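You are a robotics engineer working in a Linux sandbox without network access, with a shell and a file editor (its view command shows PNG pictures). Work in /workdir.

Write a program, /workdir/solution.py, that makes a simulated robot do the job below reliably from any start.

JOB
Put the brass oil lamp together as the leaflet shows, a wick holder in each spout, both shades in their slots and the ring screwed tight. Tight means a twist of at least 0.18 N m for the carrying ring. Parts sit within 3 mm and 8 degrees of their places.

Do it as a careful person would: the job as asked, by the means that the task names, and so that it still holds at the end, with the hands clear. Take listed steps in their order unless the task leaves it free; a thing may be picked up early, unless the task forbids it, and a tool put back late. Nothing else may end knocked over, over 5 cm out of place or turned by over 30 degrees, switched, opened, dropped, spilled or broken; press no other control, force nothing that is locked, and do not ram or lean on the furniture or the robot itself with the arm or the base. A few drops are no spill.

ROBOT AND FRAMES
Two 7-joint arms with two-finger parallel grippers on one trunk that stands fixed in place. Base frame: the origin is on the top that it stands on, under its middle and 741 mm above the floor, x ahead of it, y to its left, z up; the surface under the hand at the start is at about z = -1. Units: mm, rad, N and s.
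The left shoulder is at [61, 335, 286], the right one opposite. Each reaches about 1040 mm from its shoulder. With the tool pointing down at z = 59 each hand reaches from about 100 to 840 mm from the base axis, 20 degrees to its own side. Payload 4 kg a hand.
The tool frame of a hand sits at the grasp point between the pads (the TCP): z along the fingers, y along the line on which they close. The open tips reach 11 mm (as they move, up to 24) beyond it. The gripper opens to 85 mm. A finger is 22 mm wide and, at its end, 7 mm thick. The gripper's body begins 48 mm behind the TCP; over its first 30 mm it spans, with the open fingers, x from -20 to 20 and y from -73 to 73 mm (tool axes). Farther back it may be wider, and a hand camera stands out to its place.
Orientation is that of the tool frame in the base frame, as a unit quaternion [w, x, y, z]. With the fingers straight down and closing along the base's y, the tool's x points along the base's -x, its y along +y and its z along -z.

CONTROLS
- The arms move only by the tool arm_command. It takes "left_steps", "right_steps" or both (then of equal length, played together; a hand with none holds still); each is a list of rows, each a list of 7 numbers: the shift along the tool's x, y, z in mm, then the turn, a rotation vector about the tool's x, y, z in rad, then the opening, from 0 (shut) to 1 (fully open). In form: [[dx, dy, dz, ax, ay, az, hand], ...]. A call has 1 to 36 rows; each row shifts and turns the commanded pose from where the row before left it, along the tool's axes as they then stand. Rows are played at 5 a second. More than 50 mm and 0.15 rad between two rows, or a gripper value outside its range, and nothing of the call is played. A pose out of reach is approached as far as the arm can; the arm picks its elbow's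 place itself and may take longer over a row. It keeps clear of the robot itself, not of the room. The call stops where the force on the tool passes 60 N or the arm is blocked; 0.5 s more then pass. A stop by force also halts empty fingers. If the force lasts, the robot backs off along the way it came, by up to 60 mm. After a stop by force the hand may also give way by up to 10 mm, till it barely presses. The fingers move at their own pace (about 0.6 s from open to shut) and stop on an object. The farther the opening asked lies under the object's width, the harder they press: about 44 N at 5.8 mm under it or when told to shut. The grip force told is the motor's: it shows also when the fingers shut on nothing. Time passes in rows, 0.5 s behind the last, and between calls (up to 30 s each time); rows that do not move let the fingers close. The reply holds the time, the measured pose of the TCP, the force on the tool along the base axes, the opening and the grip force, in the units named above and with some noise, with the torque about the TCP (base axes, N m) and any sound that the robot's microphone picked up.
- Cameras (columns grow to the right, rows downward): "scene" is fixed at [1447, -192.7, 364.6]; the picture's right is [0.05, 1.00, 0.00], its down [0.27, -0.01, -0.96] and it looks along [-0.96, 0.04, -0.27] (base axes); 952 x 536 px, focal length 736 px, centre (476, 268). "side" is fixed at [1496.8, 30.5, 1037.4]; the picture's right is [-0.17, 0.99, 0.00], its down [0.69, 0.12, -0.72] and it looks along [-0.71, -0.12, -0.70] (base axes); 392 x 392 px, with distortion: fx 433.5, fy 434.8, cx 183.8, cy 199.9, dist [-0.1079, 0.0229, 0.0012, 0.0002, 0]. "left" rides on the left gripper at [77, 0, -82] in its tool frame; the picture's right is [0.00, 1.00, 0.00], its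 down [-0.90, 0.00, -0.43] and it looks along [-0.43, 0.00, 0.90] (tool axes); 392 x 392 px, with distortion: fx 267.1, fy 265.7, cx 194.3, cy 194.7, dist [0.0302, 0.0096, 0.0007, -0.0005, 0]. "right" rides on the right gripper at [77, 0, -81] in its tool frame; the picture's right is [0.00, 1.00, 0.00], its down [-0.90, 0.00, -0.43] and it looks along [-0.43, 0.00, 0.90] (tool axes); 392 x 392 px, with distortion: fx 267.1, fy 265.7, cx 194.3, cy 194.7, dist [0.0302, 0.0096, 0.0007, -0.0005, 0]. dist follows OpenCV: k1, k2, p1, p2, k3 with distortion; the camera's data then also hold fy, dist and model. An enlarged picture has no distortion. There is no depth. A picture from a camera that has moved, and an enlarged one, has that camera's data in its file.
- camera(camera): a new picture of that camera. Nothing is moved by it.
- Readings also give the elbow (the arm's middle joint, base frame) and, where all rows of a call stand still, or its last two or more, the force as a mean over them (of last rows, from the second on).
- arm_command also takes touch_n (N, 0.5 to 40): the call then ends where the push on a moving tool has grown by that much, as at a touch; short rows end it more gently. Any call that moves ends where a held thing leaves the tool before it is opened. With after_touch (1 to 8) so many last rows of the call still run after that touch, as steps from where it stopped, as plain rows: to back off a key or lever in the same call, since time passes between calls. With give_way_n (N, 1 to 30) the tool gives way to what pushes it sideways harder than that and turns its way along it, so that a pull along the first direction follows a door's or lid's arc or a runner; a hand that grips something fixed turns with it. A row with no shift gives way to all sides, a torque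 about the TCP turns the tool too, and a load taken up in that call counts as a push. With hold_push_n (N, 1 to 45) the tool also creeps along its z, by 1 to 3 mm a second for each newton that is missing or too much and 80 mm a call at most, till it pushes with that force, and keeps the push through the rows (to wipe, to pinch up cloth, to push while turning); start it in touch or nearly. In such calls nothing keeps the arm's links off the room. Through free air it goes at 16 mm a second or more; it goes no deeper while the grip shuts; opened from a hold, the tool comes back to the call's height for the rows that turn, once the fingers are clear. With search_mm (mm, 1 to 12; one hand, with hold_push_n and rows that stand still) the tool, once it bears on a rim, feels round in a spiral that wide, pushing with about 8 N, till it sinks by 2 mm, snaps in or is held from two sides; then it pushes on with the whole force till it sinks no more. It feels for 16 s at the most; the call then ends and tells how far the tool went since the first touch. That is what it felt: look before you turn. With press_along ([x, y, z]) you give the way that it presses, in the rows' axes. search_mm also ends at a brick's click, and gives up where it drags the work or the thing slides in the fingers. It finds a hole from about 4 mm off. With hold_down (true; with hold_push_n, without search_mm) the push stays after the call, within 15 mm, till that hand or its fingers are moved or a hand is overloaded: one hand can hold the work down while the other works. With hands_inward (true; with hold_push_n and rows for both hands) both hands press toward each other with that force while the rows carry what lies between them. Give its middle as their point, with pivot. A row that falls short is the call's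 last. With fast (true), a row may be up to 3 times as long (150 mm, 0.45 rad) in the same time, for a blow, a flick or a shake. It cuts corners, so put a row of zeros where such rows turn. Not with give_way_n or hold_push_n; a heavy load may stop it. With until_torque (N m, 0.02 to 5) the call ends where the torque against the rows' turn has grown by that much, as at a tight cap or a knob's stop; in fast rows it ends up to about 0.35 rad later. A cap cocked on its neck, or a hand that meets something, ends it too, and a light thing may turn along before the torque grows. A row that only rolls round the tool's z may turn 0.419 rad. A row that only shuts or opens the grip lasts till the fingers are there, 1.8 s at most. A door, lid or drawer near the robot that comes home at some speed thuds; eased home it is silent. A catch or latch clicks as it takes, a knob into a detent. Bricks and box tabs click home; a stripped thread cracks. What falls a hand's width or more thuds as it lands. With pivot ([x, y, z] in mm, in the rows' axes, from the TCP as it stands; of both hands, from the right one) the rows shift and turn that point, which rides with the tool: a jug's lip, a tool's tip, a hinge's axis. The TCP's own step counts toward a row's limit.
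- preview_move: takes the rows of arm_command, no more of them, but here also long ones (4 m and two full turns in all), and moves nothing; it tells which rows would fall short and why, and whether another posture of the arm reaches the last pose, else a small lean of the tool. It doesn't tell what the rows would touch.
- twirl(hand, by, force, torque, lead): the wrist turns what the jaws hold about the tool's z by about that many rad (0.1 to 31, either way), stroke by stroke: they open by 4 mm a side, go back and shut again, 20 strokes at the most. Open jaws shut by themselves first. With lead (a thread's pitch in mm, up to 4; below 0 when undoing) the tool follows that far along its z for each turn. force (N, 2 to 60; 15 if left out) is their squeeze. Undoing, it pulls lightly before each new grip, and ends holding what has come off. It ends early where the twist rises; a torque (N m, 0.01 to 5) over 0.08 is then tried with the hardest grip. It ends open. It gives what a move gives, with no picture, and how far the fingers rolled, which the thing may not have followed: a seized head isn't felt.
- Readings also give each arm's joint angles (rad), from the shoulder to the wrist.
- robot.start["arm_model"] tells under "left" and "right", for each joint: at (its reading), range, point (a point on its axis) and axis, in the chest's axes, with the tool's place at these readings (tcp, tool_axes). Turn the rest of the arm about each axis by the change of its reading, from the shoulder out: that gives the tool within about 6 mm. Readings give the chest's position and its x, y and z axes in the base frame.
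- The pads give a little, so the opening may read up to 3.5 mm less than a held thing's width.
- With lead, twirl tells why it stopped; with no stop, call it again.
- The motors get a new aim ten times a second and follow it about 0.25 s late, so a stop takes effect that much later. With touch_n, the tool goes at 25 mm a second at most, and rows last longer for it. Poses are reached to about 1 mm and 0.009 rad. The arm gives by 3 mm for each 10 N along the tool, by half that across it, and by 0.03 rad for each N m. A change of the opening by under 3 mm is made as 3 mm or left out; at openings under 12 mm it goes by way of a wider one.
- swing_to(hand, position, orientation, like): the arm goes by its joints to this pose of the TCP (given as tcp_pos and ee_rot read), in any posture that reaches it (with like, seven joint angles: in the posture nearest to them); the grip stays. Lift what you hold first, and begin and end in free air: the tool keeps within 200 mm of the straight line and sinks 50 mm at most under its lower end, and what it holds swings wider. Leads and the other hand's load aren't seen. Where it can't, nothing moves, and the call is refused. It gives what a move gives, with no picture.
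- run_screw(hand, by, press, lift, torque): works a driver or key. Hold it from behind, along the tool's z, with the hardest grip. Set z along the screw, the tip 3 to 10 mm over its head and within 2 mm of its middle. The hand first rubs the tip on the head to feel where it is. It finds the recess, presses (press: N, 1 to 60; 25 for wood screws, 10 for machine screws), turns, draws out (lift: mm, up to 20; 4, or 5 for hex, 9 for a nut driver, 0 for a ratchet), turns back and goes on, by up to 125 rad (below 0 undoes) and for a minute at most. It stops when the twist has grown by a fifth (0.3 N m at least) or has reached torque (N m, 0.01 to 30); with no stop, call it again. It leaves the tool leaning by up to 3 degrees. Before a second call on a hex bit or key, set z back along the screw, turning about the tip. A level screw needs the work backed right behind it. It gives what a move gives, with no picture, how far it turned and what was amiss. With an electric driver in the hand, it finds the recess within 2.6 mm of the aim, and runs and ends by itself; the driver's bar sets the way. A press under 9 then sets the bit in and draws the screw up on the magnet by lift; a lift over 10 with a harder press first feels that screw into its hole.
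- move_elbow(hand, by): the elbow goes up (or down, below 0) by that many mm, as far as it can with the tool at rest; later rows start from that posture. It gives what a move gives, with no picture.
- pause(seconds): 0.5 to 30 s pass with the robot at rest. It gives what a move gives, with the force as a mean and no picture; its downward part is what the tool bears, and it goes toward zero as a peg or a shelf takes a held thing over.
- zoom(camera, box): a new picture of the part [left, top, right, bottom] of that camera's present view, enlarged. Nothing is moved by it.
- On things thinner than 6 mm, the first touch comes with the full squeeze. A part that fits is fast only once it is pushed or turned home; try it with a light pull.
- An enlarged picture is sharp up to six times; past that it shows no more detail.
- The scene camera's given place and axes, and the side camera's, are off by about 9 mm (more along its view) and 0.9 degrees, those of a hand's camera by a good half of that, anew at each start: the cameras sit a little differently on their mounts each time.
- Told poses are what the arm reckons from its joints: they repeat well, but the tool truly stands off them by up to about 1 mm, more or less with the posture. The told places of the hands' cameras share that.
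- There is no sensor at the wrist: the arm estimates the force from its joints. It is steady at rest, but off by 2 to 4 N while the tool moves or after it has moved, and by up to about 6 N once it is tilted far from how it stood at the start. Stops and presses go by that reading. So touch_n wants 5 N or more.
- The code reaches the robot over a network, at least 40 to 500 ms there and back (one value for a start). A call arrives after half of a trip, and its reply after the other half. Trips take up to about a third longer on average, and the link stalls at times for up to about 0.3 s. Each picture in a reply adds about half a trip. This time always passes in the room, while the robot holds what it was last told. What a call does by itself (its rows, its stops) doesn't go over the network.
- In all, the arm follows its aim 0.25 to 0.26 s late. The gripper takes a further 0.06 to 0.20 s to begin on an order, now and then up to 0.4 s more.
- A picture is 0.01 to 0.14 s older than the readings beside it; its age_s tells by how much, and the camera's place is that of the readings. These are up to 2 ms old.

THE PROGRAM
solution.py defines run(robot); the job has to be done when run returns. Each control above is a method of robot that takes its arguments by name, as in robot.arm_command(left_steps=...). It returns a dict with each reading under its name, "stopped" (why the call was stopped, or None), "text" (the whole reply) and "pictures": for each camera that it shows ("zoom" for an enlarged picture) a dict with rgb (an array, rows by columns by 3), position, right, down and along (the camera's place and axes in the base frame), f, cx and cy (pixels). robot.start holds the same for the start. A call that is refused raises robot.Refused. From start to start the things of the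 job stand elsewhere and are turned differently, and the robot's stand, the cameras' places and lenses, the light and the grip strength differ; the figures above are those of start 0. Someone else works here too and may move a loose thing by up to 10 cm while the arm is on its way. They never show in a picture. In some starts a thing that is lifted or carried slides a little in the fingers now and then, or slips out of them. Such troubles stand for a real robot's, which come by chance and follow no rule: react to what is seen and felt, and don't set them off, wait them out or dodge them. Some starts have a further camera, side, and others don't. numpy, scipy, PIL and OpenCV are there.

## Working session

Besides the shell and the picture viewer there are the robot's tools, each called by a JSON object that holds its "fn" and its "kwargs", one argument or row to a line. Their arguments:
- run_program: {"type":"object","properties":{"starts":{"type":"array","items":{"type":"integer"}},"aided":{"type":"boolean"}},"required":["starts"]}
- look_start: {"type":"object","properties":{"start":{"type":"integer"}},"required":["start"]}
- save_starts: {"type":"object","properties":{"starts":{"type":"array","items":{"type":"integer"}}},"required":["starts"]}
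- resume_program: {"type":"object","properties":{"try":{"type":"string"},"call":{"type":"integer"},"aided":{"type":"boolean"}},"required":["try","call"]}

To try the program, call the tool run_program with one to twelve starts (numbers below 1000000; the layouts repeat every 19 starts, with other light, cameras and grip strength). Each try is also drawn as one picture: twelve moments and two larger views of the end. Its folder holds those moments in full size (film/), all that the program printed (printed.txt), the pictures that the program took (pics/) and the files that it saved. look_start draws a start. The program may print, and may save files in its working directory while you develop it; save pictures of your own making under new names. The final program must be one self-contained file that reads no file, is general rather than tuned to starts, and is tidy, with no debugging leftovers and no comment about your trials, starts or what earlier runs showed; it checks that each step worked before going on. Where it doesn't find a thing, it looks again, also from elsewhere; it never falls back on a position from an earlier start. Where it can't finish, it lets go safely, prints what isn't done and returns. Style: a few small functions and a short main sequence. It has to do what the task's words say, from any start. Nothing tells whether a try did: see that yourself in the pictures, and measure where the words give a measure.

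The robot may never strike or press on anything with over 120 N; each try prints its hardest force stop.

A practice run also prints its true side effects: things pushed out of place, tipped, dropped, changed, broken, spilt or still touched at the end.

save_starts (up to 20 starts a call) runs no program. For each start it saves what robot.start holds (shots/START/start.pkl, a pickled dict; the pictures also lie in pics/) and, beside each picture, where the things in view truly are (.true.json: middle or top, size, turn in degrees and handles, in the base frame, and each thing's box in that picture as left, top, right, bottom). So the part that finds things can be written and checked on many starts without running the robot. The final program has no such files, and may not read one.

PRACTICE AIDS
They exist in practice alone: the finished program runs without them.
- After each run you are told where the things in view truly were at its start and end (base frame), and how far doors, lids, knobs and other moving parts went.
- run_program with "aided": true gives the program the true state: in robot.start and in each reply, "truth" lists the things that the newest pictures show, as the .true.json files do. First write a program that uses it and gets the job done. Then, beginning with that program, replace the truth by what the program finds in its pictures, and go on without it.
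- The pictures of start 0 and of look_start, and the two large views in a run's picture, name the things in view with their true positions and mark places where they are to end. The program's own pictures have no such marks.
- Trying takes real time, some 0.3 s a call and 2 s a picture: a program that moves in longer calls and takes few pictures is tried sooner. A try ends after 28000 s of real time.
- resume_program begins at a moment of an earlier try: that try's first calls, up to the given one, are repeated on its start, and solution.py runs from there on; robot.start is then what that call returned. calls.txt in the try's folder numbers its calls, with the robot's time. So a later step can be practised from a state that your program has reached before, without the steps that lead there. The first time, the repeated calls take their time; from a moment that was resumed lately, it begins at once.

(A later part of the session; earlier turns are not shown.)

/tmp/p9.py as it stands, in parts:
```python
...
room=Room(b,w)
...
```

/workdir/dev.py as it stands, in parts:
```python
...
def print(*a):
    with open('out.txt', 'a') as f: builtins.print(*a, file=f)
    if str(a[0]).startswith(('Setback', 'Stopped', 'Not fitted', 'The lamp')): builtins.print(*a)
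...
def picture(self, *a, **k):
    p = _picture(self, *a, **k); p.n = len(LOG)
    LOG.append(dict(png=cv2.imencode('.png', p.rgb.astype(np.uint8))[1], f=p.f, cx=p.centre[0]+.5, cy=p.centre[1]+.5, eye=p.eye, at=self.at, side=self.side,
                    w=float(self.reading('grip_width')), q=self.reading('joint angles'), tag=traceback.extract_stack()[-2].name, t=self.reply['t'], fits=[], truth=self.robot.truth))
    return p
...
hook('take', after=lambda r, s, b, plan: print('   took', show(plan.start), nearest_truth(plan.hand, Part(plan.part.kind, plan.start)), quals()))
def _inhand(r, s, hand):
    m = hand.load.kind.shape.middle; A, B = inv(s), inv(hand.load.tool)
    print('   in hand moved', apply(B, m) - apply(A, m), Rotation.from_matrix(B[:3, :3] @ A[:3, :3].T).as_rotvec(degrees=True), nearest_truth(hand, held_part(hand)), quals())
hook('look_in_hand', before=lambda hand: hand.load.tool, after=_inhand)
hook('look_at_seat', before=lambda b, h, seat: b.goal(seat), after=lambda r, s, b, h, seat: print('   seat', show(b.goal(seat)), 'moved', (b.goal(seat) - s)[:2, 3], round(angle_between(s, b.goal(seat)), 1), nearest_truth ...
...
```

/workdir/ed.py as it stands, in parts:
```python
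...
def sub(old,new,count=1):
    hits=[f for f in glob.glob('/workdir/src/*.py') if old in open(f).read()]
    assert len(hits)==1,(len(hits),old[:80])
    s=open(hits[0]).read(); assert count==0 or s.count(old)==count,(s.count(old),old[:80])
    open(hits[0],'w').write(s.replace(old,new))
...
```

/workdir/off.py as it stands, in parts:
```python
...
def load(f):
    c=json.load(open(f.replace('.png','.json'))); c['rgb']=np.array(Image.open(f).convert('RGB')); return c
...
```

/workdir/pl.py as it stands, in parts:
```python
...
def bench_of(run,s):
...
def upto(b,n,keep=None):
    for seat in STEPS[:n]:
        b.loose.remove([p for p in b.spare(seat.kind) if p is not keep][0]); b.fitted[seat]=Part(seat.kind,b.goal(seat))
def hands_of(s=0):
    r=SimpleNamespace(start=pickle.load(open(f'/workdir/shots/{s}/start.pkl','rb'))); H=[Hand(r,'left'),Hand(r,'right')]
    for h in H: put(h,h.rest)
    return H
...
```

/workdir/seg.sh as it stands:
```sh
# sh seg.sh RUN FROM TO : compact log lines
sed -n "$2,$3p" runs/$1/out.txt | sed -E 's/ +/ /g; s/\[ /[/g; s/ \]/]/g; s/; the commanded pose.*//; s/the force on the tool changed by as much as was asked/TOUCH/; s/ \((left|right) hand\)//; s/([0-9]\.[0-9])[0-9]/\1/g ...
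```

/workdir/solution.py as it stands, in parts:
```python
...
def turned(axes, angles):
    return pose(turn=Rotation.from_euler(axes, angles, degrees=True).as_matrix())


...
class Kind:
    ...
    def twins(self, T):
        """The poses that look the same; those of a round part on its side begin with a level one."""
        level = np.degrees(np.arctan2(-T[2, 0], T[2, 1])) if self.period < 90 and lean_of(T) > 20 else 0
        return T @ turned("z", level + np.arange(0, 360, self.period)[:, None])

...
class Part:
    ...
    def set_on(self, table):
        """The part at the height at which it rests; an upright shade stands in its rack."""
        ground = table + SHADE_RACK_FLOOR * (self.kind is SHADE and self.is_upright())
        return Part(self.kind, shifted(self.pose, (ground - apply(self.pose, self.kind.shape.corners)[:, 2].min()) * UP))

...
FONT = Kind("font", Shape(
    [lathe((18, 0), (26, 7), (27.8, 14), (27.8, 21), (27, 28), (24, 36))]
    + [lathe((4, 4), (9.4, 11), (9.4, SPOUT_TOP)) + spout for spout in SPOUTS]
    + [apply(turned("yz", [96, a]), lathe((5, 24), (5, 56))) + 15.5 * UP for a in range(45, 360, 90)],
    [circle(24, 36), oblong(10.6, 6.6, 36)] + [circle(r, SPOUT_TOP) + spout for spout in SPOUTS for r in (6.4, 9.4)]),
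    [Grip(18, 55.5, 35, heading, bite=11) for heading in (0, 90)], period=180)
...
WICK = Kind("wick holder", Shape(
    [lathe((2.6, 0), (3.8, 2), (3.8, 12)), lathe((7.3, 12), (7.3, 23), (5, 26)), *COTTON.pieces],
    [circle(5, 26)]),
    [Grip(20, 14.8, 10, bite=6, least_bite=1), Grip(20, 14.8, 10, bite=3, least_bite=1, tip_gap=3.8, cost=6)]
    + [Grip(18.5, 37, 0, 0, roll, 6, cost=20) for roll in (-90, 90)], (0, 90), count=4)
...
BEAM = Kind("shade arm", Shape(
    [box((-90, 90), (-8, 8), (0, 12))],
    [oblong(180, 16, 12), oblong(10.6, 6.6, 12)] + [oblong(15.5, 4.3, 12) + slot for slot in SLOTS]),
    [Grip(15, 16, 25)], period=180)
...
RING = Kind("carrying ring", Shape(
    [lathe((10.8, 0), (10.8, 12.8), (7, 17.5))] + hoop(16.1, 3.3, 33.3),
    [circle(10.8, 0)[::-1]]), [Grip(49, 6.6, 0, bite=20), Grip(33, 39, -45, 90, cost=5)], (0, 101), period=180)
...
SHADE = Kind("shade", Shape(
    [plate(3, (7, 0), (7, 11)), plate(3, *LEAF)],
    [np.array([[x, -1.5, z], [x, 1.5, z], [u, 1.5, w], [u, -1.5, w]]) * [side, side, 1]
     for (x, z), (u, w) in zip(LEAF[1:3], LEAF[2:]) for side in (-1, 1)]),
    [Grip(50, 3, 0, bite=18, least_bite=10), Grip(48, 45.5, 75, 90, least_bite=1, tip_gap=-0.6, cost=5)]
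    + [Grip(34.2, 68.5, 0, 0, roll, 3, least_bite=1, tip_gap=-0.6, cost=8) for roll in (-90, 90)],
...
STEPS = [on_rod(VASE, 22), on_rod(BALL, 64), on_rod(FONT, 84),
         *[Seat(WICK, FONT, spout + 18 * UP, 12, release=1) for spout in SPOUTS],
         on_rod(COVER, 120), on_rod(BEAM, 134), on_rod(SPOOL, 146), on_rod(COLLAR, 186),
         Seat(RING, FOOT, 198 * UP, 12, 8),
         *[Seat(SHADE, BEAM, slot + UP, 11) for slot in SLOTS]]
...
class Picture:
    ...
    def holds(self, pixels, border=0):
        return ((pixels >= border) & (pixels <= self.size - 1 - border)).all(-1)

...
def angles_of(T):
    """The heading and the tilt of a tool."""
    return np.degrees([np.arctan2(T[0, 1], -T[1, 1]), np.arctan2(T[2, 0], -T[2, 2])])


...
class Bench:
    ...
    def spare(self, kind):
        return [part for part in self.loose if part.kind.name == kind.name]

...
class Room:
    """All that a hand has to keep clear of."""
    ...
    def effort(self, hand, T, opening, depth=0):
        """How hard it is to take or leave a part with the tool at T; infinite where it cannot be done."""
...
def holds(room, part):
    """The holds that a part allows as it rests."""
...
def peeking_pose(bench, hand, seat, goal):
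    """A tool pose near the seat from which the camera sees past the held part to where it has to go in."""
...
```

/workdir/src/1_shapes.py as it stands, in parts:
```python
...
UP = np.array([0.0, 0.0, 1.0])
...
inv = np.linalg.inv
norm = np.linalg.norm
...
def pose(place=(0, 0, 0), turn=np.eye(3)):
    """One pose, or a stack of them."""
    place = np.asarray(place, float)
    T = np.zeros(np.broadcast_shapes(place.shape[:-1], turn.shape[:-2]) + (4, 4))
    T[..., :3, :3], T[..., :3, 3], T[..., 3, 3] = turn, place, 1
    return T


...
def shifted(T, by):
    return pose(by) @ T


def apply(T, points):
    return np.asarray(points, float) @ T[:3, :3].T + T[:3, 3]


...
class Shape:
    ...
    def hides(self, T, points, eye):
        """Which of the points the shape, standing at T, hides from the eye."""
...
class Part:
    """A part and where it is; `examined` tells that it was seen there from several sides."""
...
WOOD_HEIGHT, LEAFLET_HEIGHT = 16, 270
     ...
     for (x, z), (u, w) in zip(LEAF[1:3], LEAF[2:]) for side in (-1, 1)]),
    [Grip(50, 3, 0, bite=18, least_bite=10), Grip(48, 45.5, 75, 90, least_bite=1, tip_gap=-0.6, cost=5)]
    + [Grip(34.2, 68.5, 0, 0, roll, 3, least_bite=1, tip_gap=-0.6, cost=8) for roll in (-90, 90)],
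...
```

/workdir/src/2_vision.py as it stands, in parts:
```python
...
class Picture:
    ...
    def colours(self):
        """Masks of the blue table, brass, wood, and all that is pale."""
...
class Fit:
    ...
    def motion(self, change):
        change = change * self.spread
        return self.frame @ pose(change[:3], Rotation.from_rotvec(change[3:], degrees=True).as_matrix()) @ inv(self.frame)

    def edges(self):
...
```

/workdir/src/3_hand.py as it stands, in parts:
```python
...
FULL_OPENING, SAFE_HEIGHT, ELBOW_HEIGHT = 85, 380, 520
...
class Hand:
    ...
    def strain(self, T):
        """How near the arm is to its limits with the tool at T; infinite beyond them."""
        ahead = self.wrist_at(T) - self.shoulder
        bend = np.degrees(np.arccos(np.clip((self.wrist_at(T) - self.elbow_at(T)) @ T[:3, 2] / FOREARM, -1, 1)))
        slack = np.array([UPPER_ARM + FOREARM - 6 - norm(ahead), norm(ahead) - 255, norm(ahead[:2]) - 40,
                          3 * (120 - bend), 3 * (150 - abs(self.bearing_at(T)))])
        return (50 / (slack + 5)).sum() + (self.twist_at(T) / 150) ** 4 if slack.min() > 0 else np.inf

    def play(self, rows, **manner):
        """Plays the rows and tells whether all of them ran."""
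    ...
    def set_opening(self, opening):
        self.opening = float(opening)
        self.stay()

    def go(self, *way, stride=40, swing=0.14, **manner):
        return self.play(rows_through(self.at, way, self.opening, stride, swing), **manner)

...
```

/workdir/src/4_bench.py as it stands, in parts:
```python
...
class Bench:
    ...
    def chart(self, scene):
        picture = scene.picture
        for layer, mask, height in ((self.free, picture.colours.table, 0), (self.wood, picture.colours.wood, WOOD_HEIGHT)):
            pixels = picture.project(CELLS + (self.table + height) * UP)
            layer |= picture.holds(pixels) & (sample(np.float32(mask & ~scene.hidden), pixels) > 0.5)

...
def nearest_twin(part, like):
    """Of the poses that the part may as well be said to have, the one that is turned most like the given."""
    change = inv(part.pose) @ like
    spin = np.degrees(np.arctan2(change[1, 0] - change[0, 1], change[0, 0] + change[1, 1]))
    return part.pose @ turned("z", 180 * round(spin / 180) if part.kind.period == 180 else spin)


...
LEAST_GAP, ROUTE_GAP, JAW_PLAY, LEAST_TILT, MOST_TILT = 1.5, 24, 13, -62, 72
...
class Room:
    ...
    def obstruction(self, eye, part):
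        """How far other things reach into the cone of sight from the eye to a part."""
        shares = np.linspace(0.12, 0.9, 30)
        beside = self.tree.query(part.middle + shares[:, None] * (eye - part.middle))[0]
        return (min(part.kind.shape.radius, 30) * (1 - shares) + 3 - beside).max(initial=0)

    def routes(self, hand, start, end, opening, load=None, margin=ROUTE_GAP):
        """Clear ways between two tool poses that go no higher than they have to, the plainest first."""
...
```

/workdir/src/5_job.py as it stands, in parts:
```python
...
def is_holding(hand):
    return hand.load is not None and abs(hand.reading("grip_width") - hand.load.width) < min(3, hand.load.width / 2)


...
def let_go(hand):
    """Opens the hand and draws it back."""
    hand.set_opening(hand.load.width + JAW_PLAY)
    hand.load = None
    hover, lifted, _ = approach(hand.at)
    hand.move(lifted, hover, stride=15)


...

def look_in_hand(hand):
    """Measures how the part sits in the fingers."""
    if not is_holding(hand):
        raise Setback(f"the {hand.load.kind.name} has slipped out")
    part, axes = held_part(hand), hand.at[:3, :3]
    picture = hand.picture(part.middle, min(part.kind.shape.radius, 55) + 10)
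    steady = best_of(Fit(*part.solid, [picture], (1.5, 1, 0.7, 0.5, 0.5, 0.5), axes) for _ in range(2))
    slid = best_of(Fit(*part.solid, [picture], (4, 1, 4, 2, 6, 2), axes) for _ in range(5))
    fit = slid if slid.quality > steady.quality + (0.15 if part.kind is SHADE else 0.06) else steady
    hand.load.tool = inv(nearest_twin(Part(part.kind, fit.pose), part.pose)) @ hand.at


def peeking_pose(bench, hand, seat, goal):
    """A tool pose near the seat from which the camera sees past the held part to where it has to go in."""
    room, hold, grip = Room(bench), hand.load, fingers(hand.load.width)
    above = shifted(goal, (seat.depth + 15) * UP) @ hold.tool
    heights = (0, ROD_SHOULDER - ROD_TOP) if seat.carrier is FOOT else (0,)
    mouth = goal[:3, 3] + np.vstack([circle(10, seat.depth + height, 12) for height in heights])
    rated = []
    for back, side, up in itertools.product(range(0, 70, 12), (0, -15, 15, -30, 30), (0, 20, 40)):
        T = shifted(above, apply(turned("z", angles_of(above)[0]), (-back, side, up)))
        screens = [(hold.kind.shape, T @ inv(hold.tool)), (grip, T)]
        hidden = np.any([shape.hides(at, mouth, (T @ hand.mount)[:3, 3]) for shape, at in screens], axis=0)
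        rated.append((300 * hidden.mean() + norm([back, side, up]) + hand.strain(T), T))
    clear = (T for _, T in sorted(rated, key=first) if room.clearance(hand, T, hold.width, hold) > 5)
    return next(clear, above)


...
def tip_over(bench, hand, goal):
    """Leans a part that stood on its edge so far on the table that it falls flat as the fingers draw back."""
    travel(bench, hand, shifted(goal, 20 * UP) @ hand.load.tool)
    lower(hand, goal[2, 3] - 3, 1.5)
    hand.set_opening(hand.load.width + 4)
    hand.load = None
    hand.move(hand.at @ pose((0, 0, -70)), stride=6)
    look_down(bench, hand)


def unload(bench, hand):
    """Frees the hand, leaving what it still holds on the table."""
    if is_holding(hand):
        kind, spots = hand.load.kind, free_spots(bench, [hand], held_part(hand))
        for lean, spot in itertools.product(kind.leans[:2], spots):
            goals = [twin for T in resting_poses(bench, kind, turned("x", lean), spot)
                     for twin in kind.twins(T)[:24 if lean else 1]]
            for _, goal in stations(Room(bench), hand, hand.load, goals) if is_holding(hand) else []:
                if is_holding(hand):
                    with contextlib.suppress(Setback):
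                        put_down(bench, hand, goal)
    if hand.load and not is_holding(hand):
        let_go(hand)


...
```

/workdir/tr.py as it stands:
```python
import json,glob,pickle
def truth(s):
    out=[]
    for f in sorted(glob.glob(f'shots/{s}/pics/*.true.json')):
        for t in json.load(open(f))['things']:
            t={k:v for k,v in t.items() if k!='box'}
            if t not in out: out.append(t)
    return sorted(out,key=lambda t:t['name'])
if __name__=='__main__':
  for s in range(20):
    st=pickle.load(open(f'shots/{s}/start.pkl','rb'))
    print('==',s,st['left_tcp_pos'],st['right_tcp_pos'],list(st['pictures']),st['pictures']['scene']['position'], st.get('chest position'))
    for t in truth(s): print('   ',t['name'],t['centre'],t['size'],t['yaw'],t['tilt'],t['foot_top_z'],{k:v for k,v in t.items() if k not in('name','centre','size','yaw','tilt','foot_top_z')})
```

```bash
cd /workdir && grep -nE "INJECT|^Setback" runs/021_start12/out.txt | tail -12 | cut -c1-100; sed -n 366,440p runs/021_start10/out.txt | sed -E 's/ +/ /g; s/\[ /[/g; s/ \]/]/g; s/([0-9]\.[0-9])[0-9]/\1/g; s/ F \[[^]]*\] Mz [-.0-9]+//' | grep -v "^Setback\|!! adv" | cut -c1-210
```

```text
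312:   INJECT shade arm
318:Setback: the shade arm is not in the hand.
365:   INJECT spool
371:Setback: the spool is not in the hand.
403:Setback: the hand did not get to the spool.
656:   INJECT shade
662:Setback: the shade is not in the hand.
686:Setback: the shade cannot be taken where it is.
696:Setback: the shade cannot be taken where it is.
715:Setback: the shade cannot be taken where it is.
725:Setback: the shade cannot be taken where it is.
735:Setback: the shade cannot be taken where it is.
#543 preview 14 left hand would fall short: row 11, 12, 13, 14 (row 11: the arm would meet the robot's body; short by 121.0 mm and 0.22 rad; another posture of the arm reaches the last pose)
#544 preview 14 left hand would fall short: row 11, 12, 13, 14 (row 11: the arm would meet the robot's body; short by 120.0 mm and 0.22 rad; another posture of the arm reaches the last pose)
#545 preview 14 left hand would fall short: row 11, 12, 13, 14 (row 11: the arm would meet the robot's body; short by 121.0 mm and 0.22 rad; another posture of the arm reaches the last pose)
#546 preview 14 left hand would fall short: row 11, 12, 13, 14 (row 11: the arm would meet the robot's body; short by 120.0 mm and 0.22 rad; another posture of the arm reaches the last pose)
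#547 preview 14 left hand would fall short: row 11, 12, 13, 14 (row 11: the arm would meet the robot's body; short by 121.0 mm and 0.22 rad; another posture of the arm reaches the last pose)
#548 preview 14 left hand would fall short: row 11, 12, 13, 14 (row 11: the arm would meet the robot's body; short by 120.0 mm and 0.22 rad; another posture of the arm reaches the last pose)
#549 preview 14 left hand would fall short: row 11, 12, 13, 14 (row 11: the arm would meet the robot's body; short by 120.0 mm and 0.22 rad; another posture of the arm reaches the last pose)
#550 preview 14 left hand would fall short: row 11, 12, 13, 14 (row 11: the arm would meet the robot's body; short by 120.0 mm and 0.22 rad; another posture of the arm reaches the last pose)
#551 preview 14 left hand would fall short: row 11, 12, 13, 14 (row 11: the arm would meet the robot's body; short by 121.0 mm and 0.22 rad; another posture of the arm reaches the last pose)
#552 preview 14 left hand would fall short: row 11, 12, 13, 14 (row 11: the arm would meet the robot's body; short by 121.0 mm and 0.22 rad; another posture of the arm reaches the last pose)
#553 preview 14 left hand would fall short: row 11, 12, 13, 14 (row 11: the arm would meet the robot's body; short by 121.0 mm and 0.22 rad; another posture of the arm reaches the last pose)
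 plans 236
#557 t689.9 follow r [312.5 -408. 341.8] [-17.4 -3.2 179.4] w 52.4 q [-0.4 -0.1 -0.1 1.9 -0. 1.4 0.]
#559 t691.5 follow r [246.2 -255.2 325.8] [-5.5 -6.3 -179.9] w 52.4 q [-0.3 -0.4 -0.4 2.1 -0.1 1.3 -0.2]
#561 t693.1 follow r [179.4 -104. 228.2] [7.1 -9.2 179.5] w 52.4 q [-0.4 -0.4 -1.2 2.2 -0.3 1. -0.5]
#563 t694.6 follow r [112.6 49.3 169.4] [19.1 -12.5 179.6] w 52.4 q [-0.7 -0.7 -1.8 2. -0.6 0.9 -0.5]
#564 preview 2 right hand would fall short: row 2 (row 2: the arm would meet the robot's body; short by 30.0 mm and 0.05 rad; another posture of the arm reaches the last pose)
 !! set_out the right hand did not get through
#567 t698.0 follow r [112.7 48.2 361.3] [19.0 -12.6 -179.7] w 52.4 q [-0.5 -0.5 -1.5 1.6 -0.3 1.4 -0.7]
#568 t699.0 stay r [112.7 48.2 361.2] [19.0 -12.6 -179.7] w 85.1 q [-0.5 -0.5 -1.5 1.6 -0.3 1.4 -0.7]
== carrying ring [88.4 226.7 8.0] [-58.2 -0.5 100.6] cpu 132 call 570
 plans 0
 plans 109
#571 t707.3 swing r [380.1 -560.2 380.3] [-29.8 -0.0 179.8] w 85.1 q [-0.7 0.2 -0. 1.4 0. 1.5 0.1]
#572 preview 14 left hand would fall short: row 11, 12, 13, 14 (row 11: the arm would meet the robot's body; short by 121.0 mm and 0.22 rad; another posture of the arm reaches the last pose)
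#573 preview 14 left hand would fall short: row 11, 12, 13, 14 (row 11: the arm would meet the robot's body; short by 121.0 mm and 0.22 rad; another posture of the arm reaches the last pose)
#574 preview 14 left hand would fall short: row 11, 12, 13, 14 (row 11: the arm would meet the robot's body; short by 121.0 mm and 0.22 rad; another posture of the arm reaches the last pose)
#575 preview 14 left hand would fall short: row 11, 12, 13, 14 (row 11: the arm would meet the robot's body; short by 121.0 mm and 0.22 rad; another posture of the arm reaches the last pose)
#576 preview 14 left hand would fall short: row 11, 12, 13, 14 (row 11: the arm would meet the robot's body; short by 121.0 mm and 0.22 rad; another posture of the arm reaches the last pose)
#577 preview 14 left hand would fall short: row 11, 12, 13, 14 (row 11: the arm would meet the robot's body; short by 120.0 mm and 0.22 rad; another posture of the arm reaches the last pose)
#578 preview 14 left hand would fall short: row 11, 12, 13, 14 (row 11: the arm would meet the robot's body; short by 121.0 mm and 0.22 rad; another posture of the arm reaches the last pose)
#579 preview 14 left hand would fall short: row 11, 12, 13, 14 (row 11: the arm would meet the robot's body; short by 120.0 mm and 0.22 rad; another posture of the arm reaches the last pose)
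#580 preview 14 left hand would fall short: row 11, 12, 13, 14 (row 11: the arm would meet the robot's body; short by 120.0 mm and 0.22 rad; another posture of the arm reaches the last pose)
#581 preview 14 left hand would fall short: row 11, 12, 13, 14 (row 11: the arm would meet the robot's body; short by 121.0 mm and 0.22 rad; another posture of the arm reaches the last pose)
#582 preview 14 left hand would fall short: row 11, 12, 13, 14 (row 11: the arm would meet the robot's body; short by 120.0 mm and 0.22 rad; another posture of the arm reaches the last pose)
#583 preview 14 left hand would fall short: row 11, 12, 13, 14 (row 11: the arm would meet the robot's body; short by 121.0 mm and 0.22 rad; another posture of the arm reaches the last pose)
#584 preview 14 left hand would fall short: row 11, 12, 13, 14 (row 11: the arm would meet the robot's body; short by 120.0 mm and 0.22 rad; another posture of the arm reaches the last pose)
#585 preview 14 left hand would fall short: row 11, 12, 13, 14 (row 11: the arm would meet the robot's body; short by 120.0 mm and 0.22 rad; another posture of the arm reaches the last pose)
#586 preview 14 left hand would fall short: row 11, 12, 13, 14 (row 11: the arm would meet the robot's body; short by 121.0 mm and 0.22 rad; another posture of the arm reaches the last pose)
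 plans 250
#590 t746.4 follow r [313.7 -407. 342.2] [-17.6 -3.3 179.8] w 52.4 q [-0.5 -0.1 -0.2 1.9 -0. 1.4 0.]
#592 t747.9 follow r [245.4 -255.8 326.3] [-5.2 -5.8 179.5] w 52.4 q [-0.4 -0.4 -0.5 2. -0.2 1.3 -0.2]
#594 t749.6 follow r [180.4 -103.6 227.5] [7.0 -9.5 179.6] w 52.4 q [-0.4 -0.5 -1.2 2.2 -0.4 1. -0.4]
#596 t751.1 follow r [112.2 48.8 169.2] [19.4 -12.4 179.2] w 52.4 q [-0.7 -0.7 -1.8 2. -0.6 0.9 -0.5]
#597 preview 2 right hand would fall short: row 2 (row 2: the arm would meet the robot's body; short by 30.0 mm and 0.05 rad; another posture of the arm reaches the last pose)
 !! set_out the right hand did not get through
#600 t754.4 follow r [112.8 47.4 360.5] [19.4 -12.6 -179.7] w 52.4 q [-0.5 -0.5 -1.5 1.6 -0.4 1.4 -0.6]
#601 t755.6 stay r [112.8 47.4 360.3] [19.3 -12.7 -179.8] w 85.1 q [-0.5 -0.5 -1.5 1.6 -0.4 1.4 -0.6]
== carrying ring [88.4 226.7 8.0] [-58.2 -0.5 100.6] cpu 191 call 603
 plans 0
 plans 109
#604 t763.6 swing r [380. -560.6 380.7] [-29.8 0.0 -179.7] w 85.1 q [-0.6 0.2 -0. 1.4 0. 1.5 0.1]
#605 preview 14 left hand would fall short: row 11, 12, 13, 14 (row 11: the arm would meet the robot's body; short by 121.0 mm and 0.22 rad; another posture of the arm reaches the last pose)
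#606 preview 14 left hand would fall short: row 11, 12, 13, 14 (row 11: the arm would meet the robot's body; short by 121.0 mm and 0.22 rad; another posture of the arm reaches the last pose)
#607 preview 14 left hand would fall short: row 11, 12, 13, 14 (row 11: the arm would meet the robot's body; short by 121.0 mm and 0.22 rad; another posture of the arm reaches the last pose)
#608 preview 14 left hand would fall short: row 11, 12, 13, 14 (row 11: the arm would meet the robot's body; short by 121.0 mm and 0.22 rad; another posture of the arm reaches the last pose)
#609 preview 14 left hand would fall short: row 11, 12, 13, 14 (row 11: the arm would meet the robot's body; short by 121.0 mm and 0.22 rad; another posture of the arm reaches the last pose)
#610 preview 14 left hand would fall short: row 11, 12, 13, 14 (row 11: the arm would meet the robot's body; short by 120.0 mm and 0.22 rad; another posture of the arm reaches the last pose)
#611 preview 14 left hand would fall short: row 11, 12, 13, 14 (row 11: the arm would meet the robot's body; short by 121.0 mm and 0.22 rad; another posture of the arm reaches the last pose)
#612 preview 14 left hand would fall short: row 11, 12, 13, 14 (row 11: the arm would meet the robot's body; short by 120.0 mm and 0.22 rad; another posture of the arm reaches the last pose)
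#613 preview 14 left hand would fall short: row 11, 12, 13, 14 (row 11: the arm would meet the robot's body; short by 120.0 mm and 0.22 rad; another posture of the arm reaches the last pose)
#614 preview 14 left hand would fall short: row 11, 12, 13, 14 (row 11: the arm would meet the robot's body; short by 121.0 mm and 0.22 rad; another posture of the arm reaches the last pose)
#615 preview 14 left hand would fall short: row 11, 12, 13, 14 (row 11: the arm would meet the robot's body; short by 120.0 mm and 0.22 rad; another posture of the arm reaches the last pose)
#616 preview 14 left hand would fall short: row 11, 12, 13, 14 (row 11: the arm would meet the robot's body; short by 121.0 mm and 0.22 rad; another posture of the arm reaches the last pose)
#617 preview 14 left hand would fall short: row 11, 12, 13, 14 (row 11: the arm would meet the robot's body; short by 120.0 mm and 0.22 rad; another posture of the arm reaches the last pose)
#618 preview 14 left hand would fall short: row 11, 12, 13, 14 (row 11: the arm would meet the robot's body; short by 120.0 mm and 0.22 rad; another posture of the arm reaches the last pose)
#619 preview 14 left hand would fall short: row 11, 12, 13, 14 (row 11: the arm would meet the robot's body; short by 121.0 mm and 0.22 rad; another posture of the arm reaches the last pose)
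 plans 243
#623 t802.2 follow r [313. -407.8 340.9] [-17.8 -3.2 179.5] w 52.4 q [-0.5 -0.1 -0.2 1.9 -0. 1.3 0.]
#625 t803.9 follow r [245.6 -255.9 326.3] [-4.9 -6.3 -179.7] w 52.4 q [-0.3 -0.4 -0.5 2.1 -0.2 1.3 -0.1]
#627 t805.6 follow r [179.6 -104.1 228.] [6.9 -8.9 179.4] w 52.4 q [-0.4 -0.4 -1.2 2.2 -0.4 1. -0.5]
```

```bash
cd /workdir && W=150 sh seg.sh 021_start12 662 800 | grep -vE "^#|!!|^==|located" | tr '\n' ';' | sed 's/ plans//g' | cut -c1-2500
```

```text
Setback: the shade is not in the hand.; examined shade [392.5 154.4 -8.5] [429.2 148.3 -7.4] [77.4 0.6 -90.8] err [0.7 -0.1 0.0] true yaw -102.0 tilt 90 pic 152; 0; 0; 0; 0; 0; 0;Setback: the shade cannot be taken where it is.; 0; 0; 0; 0; 0; 0;Setback: the shade cannot be taken where it is.; table -10.0 foot [429.1 -133.8 -10.0] [127.8 0. 0.] puzzles [] missing [] [('shade', 394, 156, 91)]; 0; 0; 0; 0; 0; 0;Setback: the shade cannot be taken where it is.; 0; 0; 0; 0; 0; 0;Setback: the shade cannot be taken where it is.; 0; 0; 0; 0; 0; 0;Setback: the shade cannot be taken where it is.; table -10.0 foot [429.1 -133.8 -10.0] [127.8 0. 0.] puzzles [] missing [] [('shade', 394, 156, 91)]; 0; 0; 0; 0; 0; 4; plan shade aside 31 left take [-102.5 60.6] leave [-120. 60.] w 68.5 [-9. -34.2 14.6]; took [428.8 146.9 -7.4] [-102.7 0.1 90.7] err [0.4 -1.4 0.1] true yaw -102.0 tilt 90 pic 198 q [0.8]; in hand moved [-0.2 -0.0 -0.5] [0.3 0.2 -0.3] err [0.5 -0.7 0.1] true yaw -120.0 tilt 89 pic 199 q [0.8 0.8 0.9 0.9 0.9 0.9 0.9]; examined shade [480. 30. -8.5] [513.2 11.3 -5.0] [-119.9 -0.2 92.9] err [1.5 -0.6 1.2] true yaw -120.0 tilt 90 pic 202; 1; plan shade fit 27 right take [-29.9 52.9] leave [-140.5 -40.] w 45.5 [22.8 -0. 55.6]; took [512.0 11.6 -6.0] [-120.2 -0.1 91.4] err [0.4 -0.1 1.1] true yaw -120.0 tilt 90 pic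 203 q [0.9];
```

```bash
cd /workdir && ls shots/3 shots/3/pics; python - <<'E'
import json,glob
for s in (0,3,7,12,25,44):
    for f in sorted(glob.glob(f'/workdir/shots/{s}/pics/*.true.json')):
        d=json.load(open(f))
        d=d if isinstance(d,list) else d.get('things',d)
        for t in d:
            if 'leaf' in t['name']: print(s,f[-20:],json.dumps(t)[:200])
E
```

```text
shots/3:
pics
start.pkl

shots/3/pics:
000_left.json
000_left.png
000_left.true.json
000_right.json
000_right.png
000_right.true.json
000_scene.json
000_scene.png
000_scene.true.json
000_side.json
000_side.png
000_side.true.json
0 s/000_left.true.json {"name": "oil lamp leaflet", "centre": [563.0, -509.0, 132.0], "size": [420.0, 193.0, 265.0], "yaw": 147.0, "tilt": 0, "foot_top_z": [-1.0, 264.0]}
0 /000_right.true.json {"name": "oil lamp leaflet", "centre": [563.0, -509.0, 132.0], "size": [420.0, 193.0, 265.0], "yaw": 147.0, "tilt": 0, "foot_top_z": [-1.0, 264.0], "box": [-10, 5, 169, 334]}
0 /000_scene.true.json {"name": "oil lamp leaflet", "centre": [563.0, -509.0, 132.0], "size": [420.0, 193.0, 265.0], "yaw": 147.0, "tilt": 0, "foot_top_z": [-1.0, 264.0], "box": [0, 129, 362, 436]}
0 s/000_side.true.json {"name": "oil lamp leaflet", "centre": [563.0, -509.0, 132.0], "size": [420.0, 193.0, 265.0], "yaw": 147.0, "tilt": 0, "foot_top_z": [-1.0, 264.0], "box": [-13, 117, 139, 267]}
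7 s/000_left.true.json {"name": "oil lamp leaflet", "centre": [415.0, -500.0, 124.0], "size": [420.0, 193.0, 265.0], "yaw": 141.0, "tilt": 0, "foot_top_z": [-9.0, 256.0]}
7 /000_right.true.json {"name": "oil lamp leaflet", "centre": [415.0, -500.0, 124.0], "size": [420.0, 193.0, 265.0], "yaw": 141.0, "tilt": 0, "foot_top_z": [-9.0, 256.0], "box": [-11, -9, 333, 316]}
7 /000_scene.true.json {"name": "oil lamp leaflet", "centre": [415.0, -500.0, 124.0], "size": [420.0, 193.0, 265.0], "yaw": 141.0, "tilt": 0, "foot_top_z": [-9.0, 256.0], "box": [10, 151, 379, 420]}
7 s/000_side.true.json {"name": "oil lamp leaflet", "centre": [415.0, -500.0, 124.0], "size": [420.0, 193.0, 265.0], "yaw": 141.0, "tilt": 0, "foot_top_z": [-9.0, 256.0], "box": [-9, 79, 149, 220]}
12 s/000_left.true.json {"name": "oil lamp leaflet", "centre": [299.0, -520.0, 123.0], "size": [420.0, 193.0, 265.0], "yaw": 133.0, "tilt": 0, "foot_top_z": [-9.0, 256.0]}
12 /000_right.true.json {"name": "oil lamp leaflet", "centre": [299.0, -520.0, 123.0], "size": [420.0, 193.0, 265.0], "yaw": 133.0, "tilt": 0, "foot_top_z": [-9.0, 256.0], "box": [-11, -9, 309, 137]}
12 /000_scene.true.json {"name": "oil lamp leaflet", "centre": [299.0, -520.0, 123.0], "size": [420.0, 193.0, 265.0], "yaw": 133.0, "tilt": 0, "foot_top_z": [-9.0, 256.0], "box": [6, 97, 382, 406]}
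12 s/000_side.true.json {"name": "oil lamp leaflet", "centre": [299.0, -520.0, 123.0], "size": [420.0, 193.0, 265.0], "yaw": 133.0, "tilt": 0, "foot_top_z": [-9.0, 256.0], "box": [29, 108, 155, 241]}
44 s/000_left.true.json {"name": "oil lamp leaflet", "centre": [458.0, -507.0, 125.0], "size": [420.0, 193.0, 265.0], "yaw": 149.0, "tilt": 0, "foot_top_z": [-7.0, 258.0]}
44 /000_right.true.json {"name": "oil lamp leaflet", "centre": [458.0, -507.0, 125.0], "size": [420.0, 193.0, 265.0], "yaw": 149.0, "tilt": 0, "foot_top_z": [-7.0, 258.0], "box": [-11, -9, 295, 318]}
44 /000_scene.true.json {"name": "oil lamp leaflet", "centre": [458.0, -507.0, 125.0], "size": [420.0, 193.0, 265.0], "yaw": 149.0, "tilt": 0, "foot_top_z": [-7.0, 258.0], "box": [101, 119, 424, 374]}
44 s/000_side.true.json {"name": "oil lamp leaflet", "centre": [458.0, -507.0, 125.0], "size": [420.0, 193.0, 265.0], "yaw": 149.0, "tilt": 0, "foot_top_z": [-7.0, 258.0], "box": [21, 97, 148, 228]}
```

```bash
cd /workdir && python - <<'E'
import cv2,numpy as np
ims=[cv2.resize(cv2.imread(f'shots/{s}/pics/000_right.png')[:330,:330],None,fx=1.3,fy=1.3,interpolation=cv2.INTER_CUBIC) for s in (0,7,44)]
cv2.imwrite('/tmp/m.png',np.hstack(ims))
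E
ls runs | head -20
```

```text
002_start6
003_start0
004_start0
005_start0
006_start0
007_start19
008_start0
008_start1
008_start5
008_start6
009_start11
009_start4
010_start4
011_start0
011_start1
011_start13
011_start19
011_start2
011_start3
011_start5
```

View /tmp/m.png

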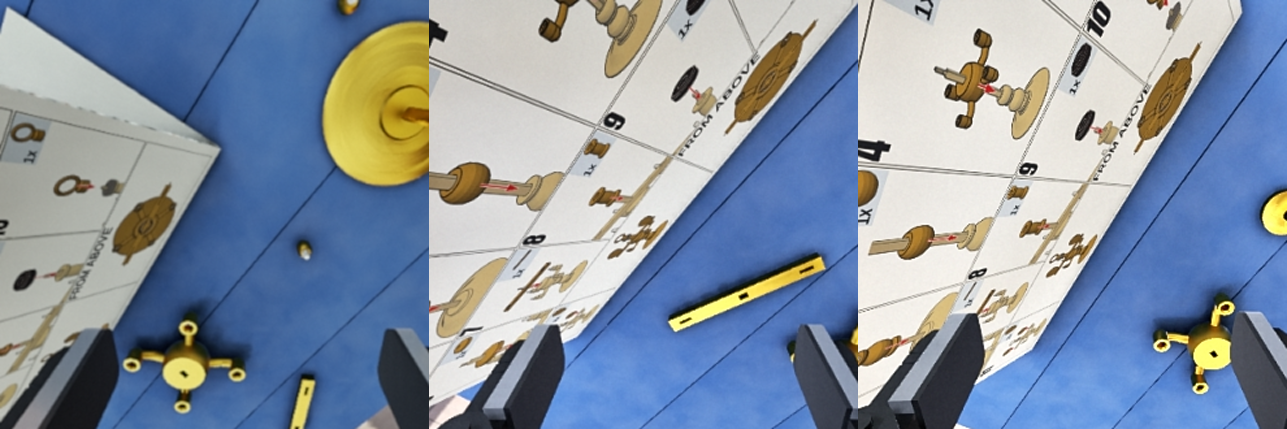

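```bash
cd /workdir && cat ed.py mk.sh && python - <<'E'
import sys; sys.path.insert(0,'/workdir'); from ed import *
sub('''    def go(self, *way, stride=40''','''    def release(self, play):
        self.set_opening(self.load.width + play)
        self.load = None

    def go(self, *way, stride=40''')
sub('''    hand.set_opening(hand.load.width + JAW_PLAY)
    hand.load = None
    hover''','''    hand.release(JAW_PLAY)
    hover''')
sub('''    hand.set_opening(hand.load.width + 4)
    hand.load = None
''','''    hand.release(4)
''')
sub('''    if hand.load and not is_holding(hand):
        let_go(hand)
''','''    if hand.load and not is_holding(hand):
        hand.release(JAW_PLAY)
''')
sub('def look_in_hand(hand):','def look_in_hand(bench, hand):')
sub('    look_in_hand(hand)\n','    look_in_hand(bench, hand)\n',2)
sub('''min(part.kind.shape.radius, 55) + 10)
''','''min(part.kind.shape.radius, 55) + 10)
    picture.screens += [other.solid for other in bench.lamp]
''')
sub('''    hand.load.tool = inv(nearest_twin(Part(part.kind, fit.pose), part.pose)) @ hand.at
''','''    if fit.quality > 0.55:
        hand.load.tool = inv(nearest_twin(Part(part.kind, fit.pose), part.pose)) @ hand.at
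''')
sub('''        screens = [(hold.kind.shape, T @ inv(hold.tool)), (grip, T)]
        hidden = np.any([shape.hides(at, mouth, (T @ hand.mount)[:3, 3]) for shape, at in screens], axis=0)
        rated.append((300 * hidden.mean() + norm([back, side, up]) + hand.strain(T), T))
''','''        part, eye = Part(hold.kind, T @ inv(hold.tool)), (T @ hand.mount)[:3, 3]
        hidden = np.any([shape.hides(at, mouth, eye) for shape, at in (part.solid, (grip, T))], axis=0)
        poor_sight = 300 * hidden.mean() + 5 * room.obstruction(eye, part)
        rated.append((poor_sight + norm([back, side, up]) + hand.strain(T), T))
''')
sub('"""A tool pose near the seat from which the camera sees past the held part to where it has to go in."""','"""A tool pose near the seat from which the camera sees the held part and, past it, where it has to go in."""')
sub('tip_gap=-0.6','tip_gap=-1.3',2)
E
sed -i 's/^def _inhand(r, s, hand):/def _inhand(r, s, b, hand):/; s/before=lambda hand: hand.load.tool/before=lambda b, hand: hand.load.tool/' dev.py; grep -n "look_in_hand" *.py | grep -v solution; awk 'length>120 {print FILENAME":"FNR": "$0}' src/*.py
```

```text
import glob
def sub(old,new,count=1):
    hits=[f for f in glob.glob('/workdir/src/*.py') if old in open(f).read()]
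    assert len(hits)==1,(len(hits),old[:80])
    s=open(hits[0]).read(); assert count==0 or s.count(old)==count,(s.count(old),old[:80])
    open(hits[0],'w').write(s.replace(old,new))
def between(a,b,new):
    hits=[f for f in glob.glob('/workdir/src/*.py') if a in open(f).read()]
    assert len(hits)==1,(len(hits),a)
    s=open(hits[0]).read(); assert s.count(a)==1,a; i=s.index(a); j=s.index(b,i+1) if b else len(s)
    open(hits[0],'w').write(s[:i]+new+s[j:])
cat src/*.py dev.py "$@" > solution.py && python -c "import solution"
dev.py:80:hook('look_in_hand', before=lambda b, hand: hand.load.tool, after=_inhand)
src/1_shapes.py:208:         return Part(self.kind, shifted(self.pose, (ground - apply(self.pose, self.kind.shape.corners)[:, 2].min()) * UP))
src/2_vision.py:149:         return self.frame @ pose(change[:3], Rotation.from_rotvec(change[3:], degrees=True).as_matrix()) @ inv(self.frame)
src/2_vision.py:152:         """For each picture: the edge pixels, their normals, how they move with the pose, and weights that favour rare directions."""
src/3_hand.py:136:         return self.play([[0, 0, 0, 0, 0, float(np.radians(angle / count)), self.opening / FULL_OPENING]] * count, **manner)
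src/4_bench.py:74:         for layer, mask, height in ((self.free, picture.colours.table, 0), (self.wood, picture.colours.wood, WOOD_HEIGHT)):
src/5_job.py:7:     ways = (way for margin in (ROUTE_GAP, 10) for way in room.routes(hand, hand.at, end, hand.opening, hand.load, margin))
```

```bash
cd /workdir && python - <<'E'
import sys; sys.path.insert(0,'/workdir'); from ed import *
sub('''        return Part(self.kind, shifted(self.pose, (ground - apply(self.pose, self.kind.shape.corners)[:, 2].min()) * UP))
''','''        bottom = apply(self.pose, self.kind.shape.corners)[:, 2].min()
        return Part(self.kind, shifted(self.pose, (ground - bottom) * UP))
''')
sub('''        change = change * self.spread
        return self.frame @ pose(change[:3], Rotation.from_rotvec(change[3:], degrees=True).as_matrix()) @ inv(self.frame)
''','''        shift, turn = np.split(change * self.spread, 2)
        return self.frame @ pose(shift, Rotation.from_rotvec(turn, degrees=True).as_matrix()) @ inv(self.frame)
''')
sub('''"""For each picture: the edge pixels, their normals, how they move with the pose, and weights that favour rare directions."""''',
 '''"""For each picture: edge pixels, their normals, how they move with the pose, and how rare each normal is."""''')
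sub('''        return self.play([[0, 0, 0, 0, 0, float(np.radians(angle / count)), self.opening / FULL_OPENING]] * count, **manner)
''','''        row = [0, 0, 0, 0, 0, float(np.radians(angle / count)), self.opening / FULL_OPENING]
        return self.play([row] * count, **manner)
''')
sub('''        picture = scene.picture
        for layer, mask, height in ((self.free, picture.colours.table, 0), (self.wood, picture.colours.wood, WOOD_HEIGHT)):''',
'''        picture, colours = scene.picture, scene.picture.colours
        for layer, mask, height in ((self.free, colours.table, 0), (self.wood, colours.wood, WOOD_HEIGHT)):''')
sub('''    ways = (way for margin in (ROUTE_GAP, 10) for way in room.routes(hand, hand.at, end, hand.opening, hand.load, margin))
''','''    ways = (way for margin in (ROUTE_GAP, 10)
            for way in room.routes(hand, hand.at, end, hand.opening, hand.load, margin))
''')
E
awk 'length>120 {print FILENAME":"FNR": "$0}' src/*.py; sh mk.sh; cat pl.py; cat /tmp/p9.py | head -30
```

```text
"""offline bench from a run's overview pictures and the truth"""
from sv import *
def bench_of(run,s):
    b=Bench(); tr=truth(s%19); b.table=[t for t in tr if 'foot' in t['name']][0]['centre'][2]-105
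    fn=f'/tmp/chart_{s%19}.pkl'
    if os.path.exists(fn): b.free,b.wood=pickle.load(open(fn,'rb'))
    else:
        for p in pics(f'{run}_start{s}'):
            if p.c['tag']=='take': break
            if p.c['tag']=='look_around' and p.f<300: p.screens.append((TRUNK,pose())); b.chart(Scene(p,b.table))
        pickle.dump((b.free,b.wood),open(fn,'wb'))
    for t in tr:
        k=kind_of(t)
        if k:
            p=Part(k,pose(t['centre'])@turned('z',t['yaw'])@turned('x',min(k.leans,key=lambda l:abs(l-t['tilt'])))@pose(-k.shape.bounds[0,4:6].mean()*UP)).set_on(b.table)
            if k is FOOT: b.foot=p
            else: b.loose.append(p)
    return b
def upto(b,n,keep=None):
    for seat in STEPS[:n]:
        b.loose.remove([p for p in b.spare(seat.kind) if p is not keep][0]); b.fitted[seat]=Part(seat.kind,b.goal(seat))
def hands_of(s=0):
    r=SimpleNamespace(start=pickle.load(open(f'/workdir/shots/{s}/start.pkl','rb'))); H=[Hand(r,'left'),Hand(r,'right')]
    for h in H: put(h,h.rest)
    return H
def put(h,T): h.reply={h.side+'_tcp_pos':T[:3,3],h.side+'_ee_rot':np.roll(Rotation.from_matrix(T[:3,:3]).as_quat(),1)}
import sys; sys.path.insert(0,'/workdir')
from pl import *
b=bench_of('013',6); H=hands_of(6)
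w=[p for p in b.spare(WICK) if not p.is_upright()][0]; upto(b,6,w)
w.pose=pose((86.6,-64.6,-1.7+10+b.table))@turned('ZYX',[-16.1,-2.5,-92.5]); print(b.table,w.middle)
room=Room(b,w)
for h in holds(room,w):
    out=[]
    for hand in H:
        st=stations(room,hand,h,WICK.twins(w.pose))
        out+=[(hand.side[0],round(e),angles_of(T@h.tool).round().tolist()) for e,T in st]
    print(h.width,inv(h.tool)[:3,3].round(),round(h.cost),out)
print('--')
for grip in WICK.grips[1:]:
  for tilt in (-30,-15,0,15,30):
    plumb, turn = (turned("x", grip.roll) @ attitude(grip.heading, a) for a in (0, tilt))
    twin = min(WICK.twins(w.pose), key=lambda T: abs((T @ plumb)[2, 1]) + (T @ plumb)[2, 2])
    snug,wide=hand_boxes(40),hand_boxes(50)
    tool=pose(grip.height*UP)@turn@inv(pose((0,0,tip_depth(37)-4)))
    around = room.points[room.tree.query_ball_point(w.middle, 70)]
    print('#',grip.roll,tilt,angles_of(twin@turn).round(),round(lowest(snug,twin@tool)-room.table,1),round(gap(snug,tool,WICK.shape.skin(5)),1),round(gap(wide,twin@tool,around),1),round(room.clearance(H[0],twin@tool,50),1))
```

```bash
cd /workdir && cat > /tmp/p10.py <<'E'
import sys; sys.path.insert(0,'/workdir')
from pl import *
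import solution as S
H=hands_of(1)
obs=Room.obstruction
for n,kind in ((3,WICK),(12,SHADE),(2,FONT),(8,BEAM),(11,RING)):
    b=bench_of('013',1); upto(b,n); seat=STEPS[n]; part=b.spare(kind)[0]; b.loose.remove(part)
    if kind is RING: part=Part(RING,pose(part.middle)).set_on(b.table)
    room=Room(b)
    for h in list(holds(room,part))[::3][:6]:
        out=[]
        for goal in kind.twins(b.goal(seat))[::(3 if kind is WICK else 1)]:
            hand=H[0]
            if room.effort(hand,goal@h.tool,h.width+13,seat.depth)==np.inf: continue
            r=[]
            for f in (lambda *a:0,obs):
                Room.obstruction=f; T=peeking_pose(b,type('H',(),dict(load=h,mount=hand.mount,strain=hand.strain,elbow_at=hand.elbow_at,wrist_at=hand.wrist_at,shoulder=hand.shoulder))(),seat,goal)
                d=apply(turned('z',-angles_of(T)[0]),(T-shifted(goal,(seat.depth+15)*UP)@h.tool)[:3,3])
                r.append((d.round().astype(int).tolist(),round(obs(room,(T@hand.mount)[:3,3],Part(kind,T@inv(h.tool))))))
            if r[0]!=r[1] or r[1][1]>0: out.append(r)
        print(kind.name,angles_of(h.tool).round(),h.width,out)
E
timeout 500 python /tmp/p10.py
```

```text
wick holder [  0. -20.] 14.8 []
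wick holder [-0.  5.] 14.8 []
wick holder [-0. 20.] 14.8 []
wick holder [-0. 50.] 14.8 []
wick holder [  0. -20.] 14.8 []
wick holder [-0.  5.] 14.8 []
shade [  0. -20.] 3 [[([-12, 0, 0], 12), ([-12, 15, 0], 0)]]
shade [0. 0.] 3 []
shade [-0. 20.] 3 []
shade [-0. 50.] 3 []
shade [ 90. -20.] 45.5 []
shade [90. 10.] 45.5 []
font [  0. -20.] 55.5 []
font [-0. 10.] 55.5 []
font [-0. 30.] 55.5 []
font [-0. 45.] 55.5 []
font [ 90. -10.] 55.5 []
font [90. 20.] 55.5 []
shade arm [  0. -20.] 16 []
shade arm [-0. 10.] 16 []
shade arm [-0. 25.] 16 []
shade arm [-0. 40.] 16 []
shade arm [-0. 70.] 16 []
carrying ring [  0. -20.] 6.6 []
carrying ring [0. 0.] 6.6 []
carrying ring [-0. 20.] 6.6 []
carrying ring [-0. 50.] 6.6 []
carrying ring [ 90. -20.] 39 []
carrying ring [90. 10.] 39 []
```

```bash
cd /workdir && sed -i 's/for n,kind in .*:$/for n,kind in ((3,WICK),(12,SHADE)):/; s/\[::3\]\[:6\]/[:5]/; s/(3 if kind is WICK else 1)/1/' /tmp/p10.py && timeout 500 python /tmp/p10.py
```

```text
wick holder [  0. -20.] 14.8 []
wick holder [  0. -10.] 14.8 [[([0, 0, 0], 9), ([0, 15, 0], 0)]]
wick holder [0. 0.] 14.8 []
wick holder [-0.  5.] 14.8 []
wick holder [-0. 10.] 14.8 []
shade [  0. -20.] 3 [[([-12, 0, 0], 12), ([-12, 15, 0], 0)]]
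shade [  0. -10.] 3 [[([-12, 0, 0], 1), ([-12, 0, 0], 1)]]
shade [ 0. -5.] 3 []
shade [0. 0.] 3 []
shade [-0.  5.] 3 []
```

```bash
cd /workdir && grep -l Traceback runs/*/out.txt; (timeout 570 python mock.py 1 drop:2 > /tmp/mk1.txt 2>&1 &) ; timeout 560 python mock.py 3 2>&1 | tail -5; sleep 5; tail -5 /tmp/mk1.txt
```

```text
runs/009_start11/out.txt
runs/009_start4/out.txt
runs/011_start0/out.txt
runs/011_start1/out.txt
runs/011_start13/out.txt
runs/011_start19/out.txt
runs/011_start2/out.txt
runs/011_start3/out.txt
runs/011_start5/out.txt
runs/011_start6/out.txt
runs/011_start7/out.txt
runs/011_start8/out.txt
The lamp is put together.
```

```bash
cd /workdir && sleep 60; cat /tmp/mk1.txt; tail -2 /tmp/mock1/out.txt | cut -c1-200; cat src/*.py > solution.py && python -c "import solution" && python -m pyflakes solution.py 2>&1 | head; grep -n "open(\|truth\|pickle" solution.py; mkdir -p versions; cp solution.py versions/v22.py
```

```text
Setback: the left hand did not get through.
The lamp is put together.
The lamp is put together.
real 261 cpu 258
python3.13: No module named pyflakes
```

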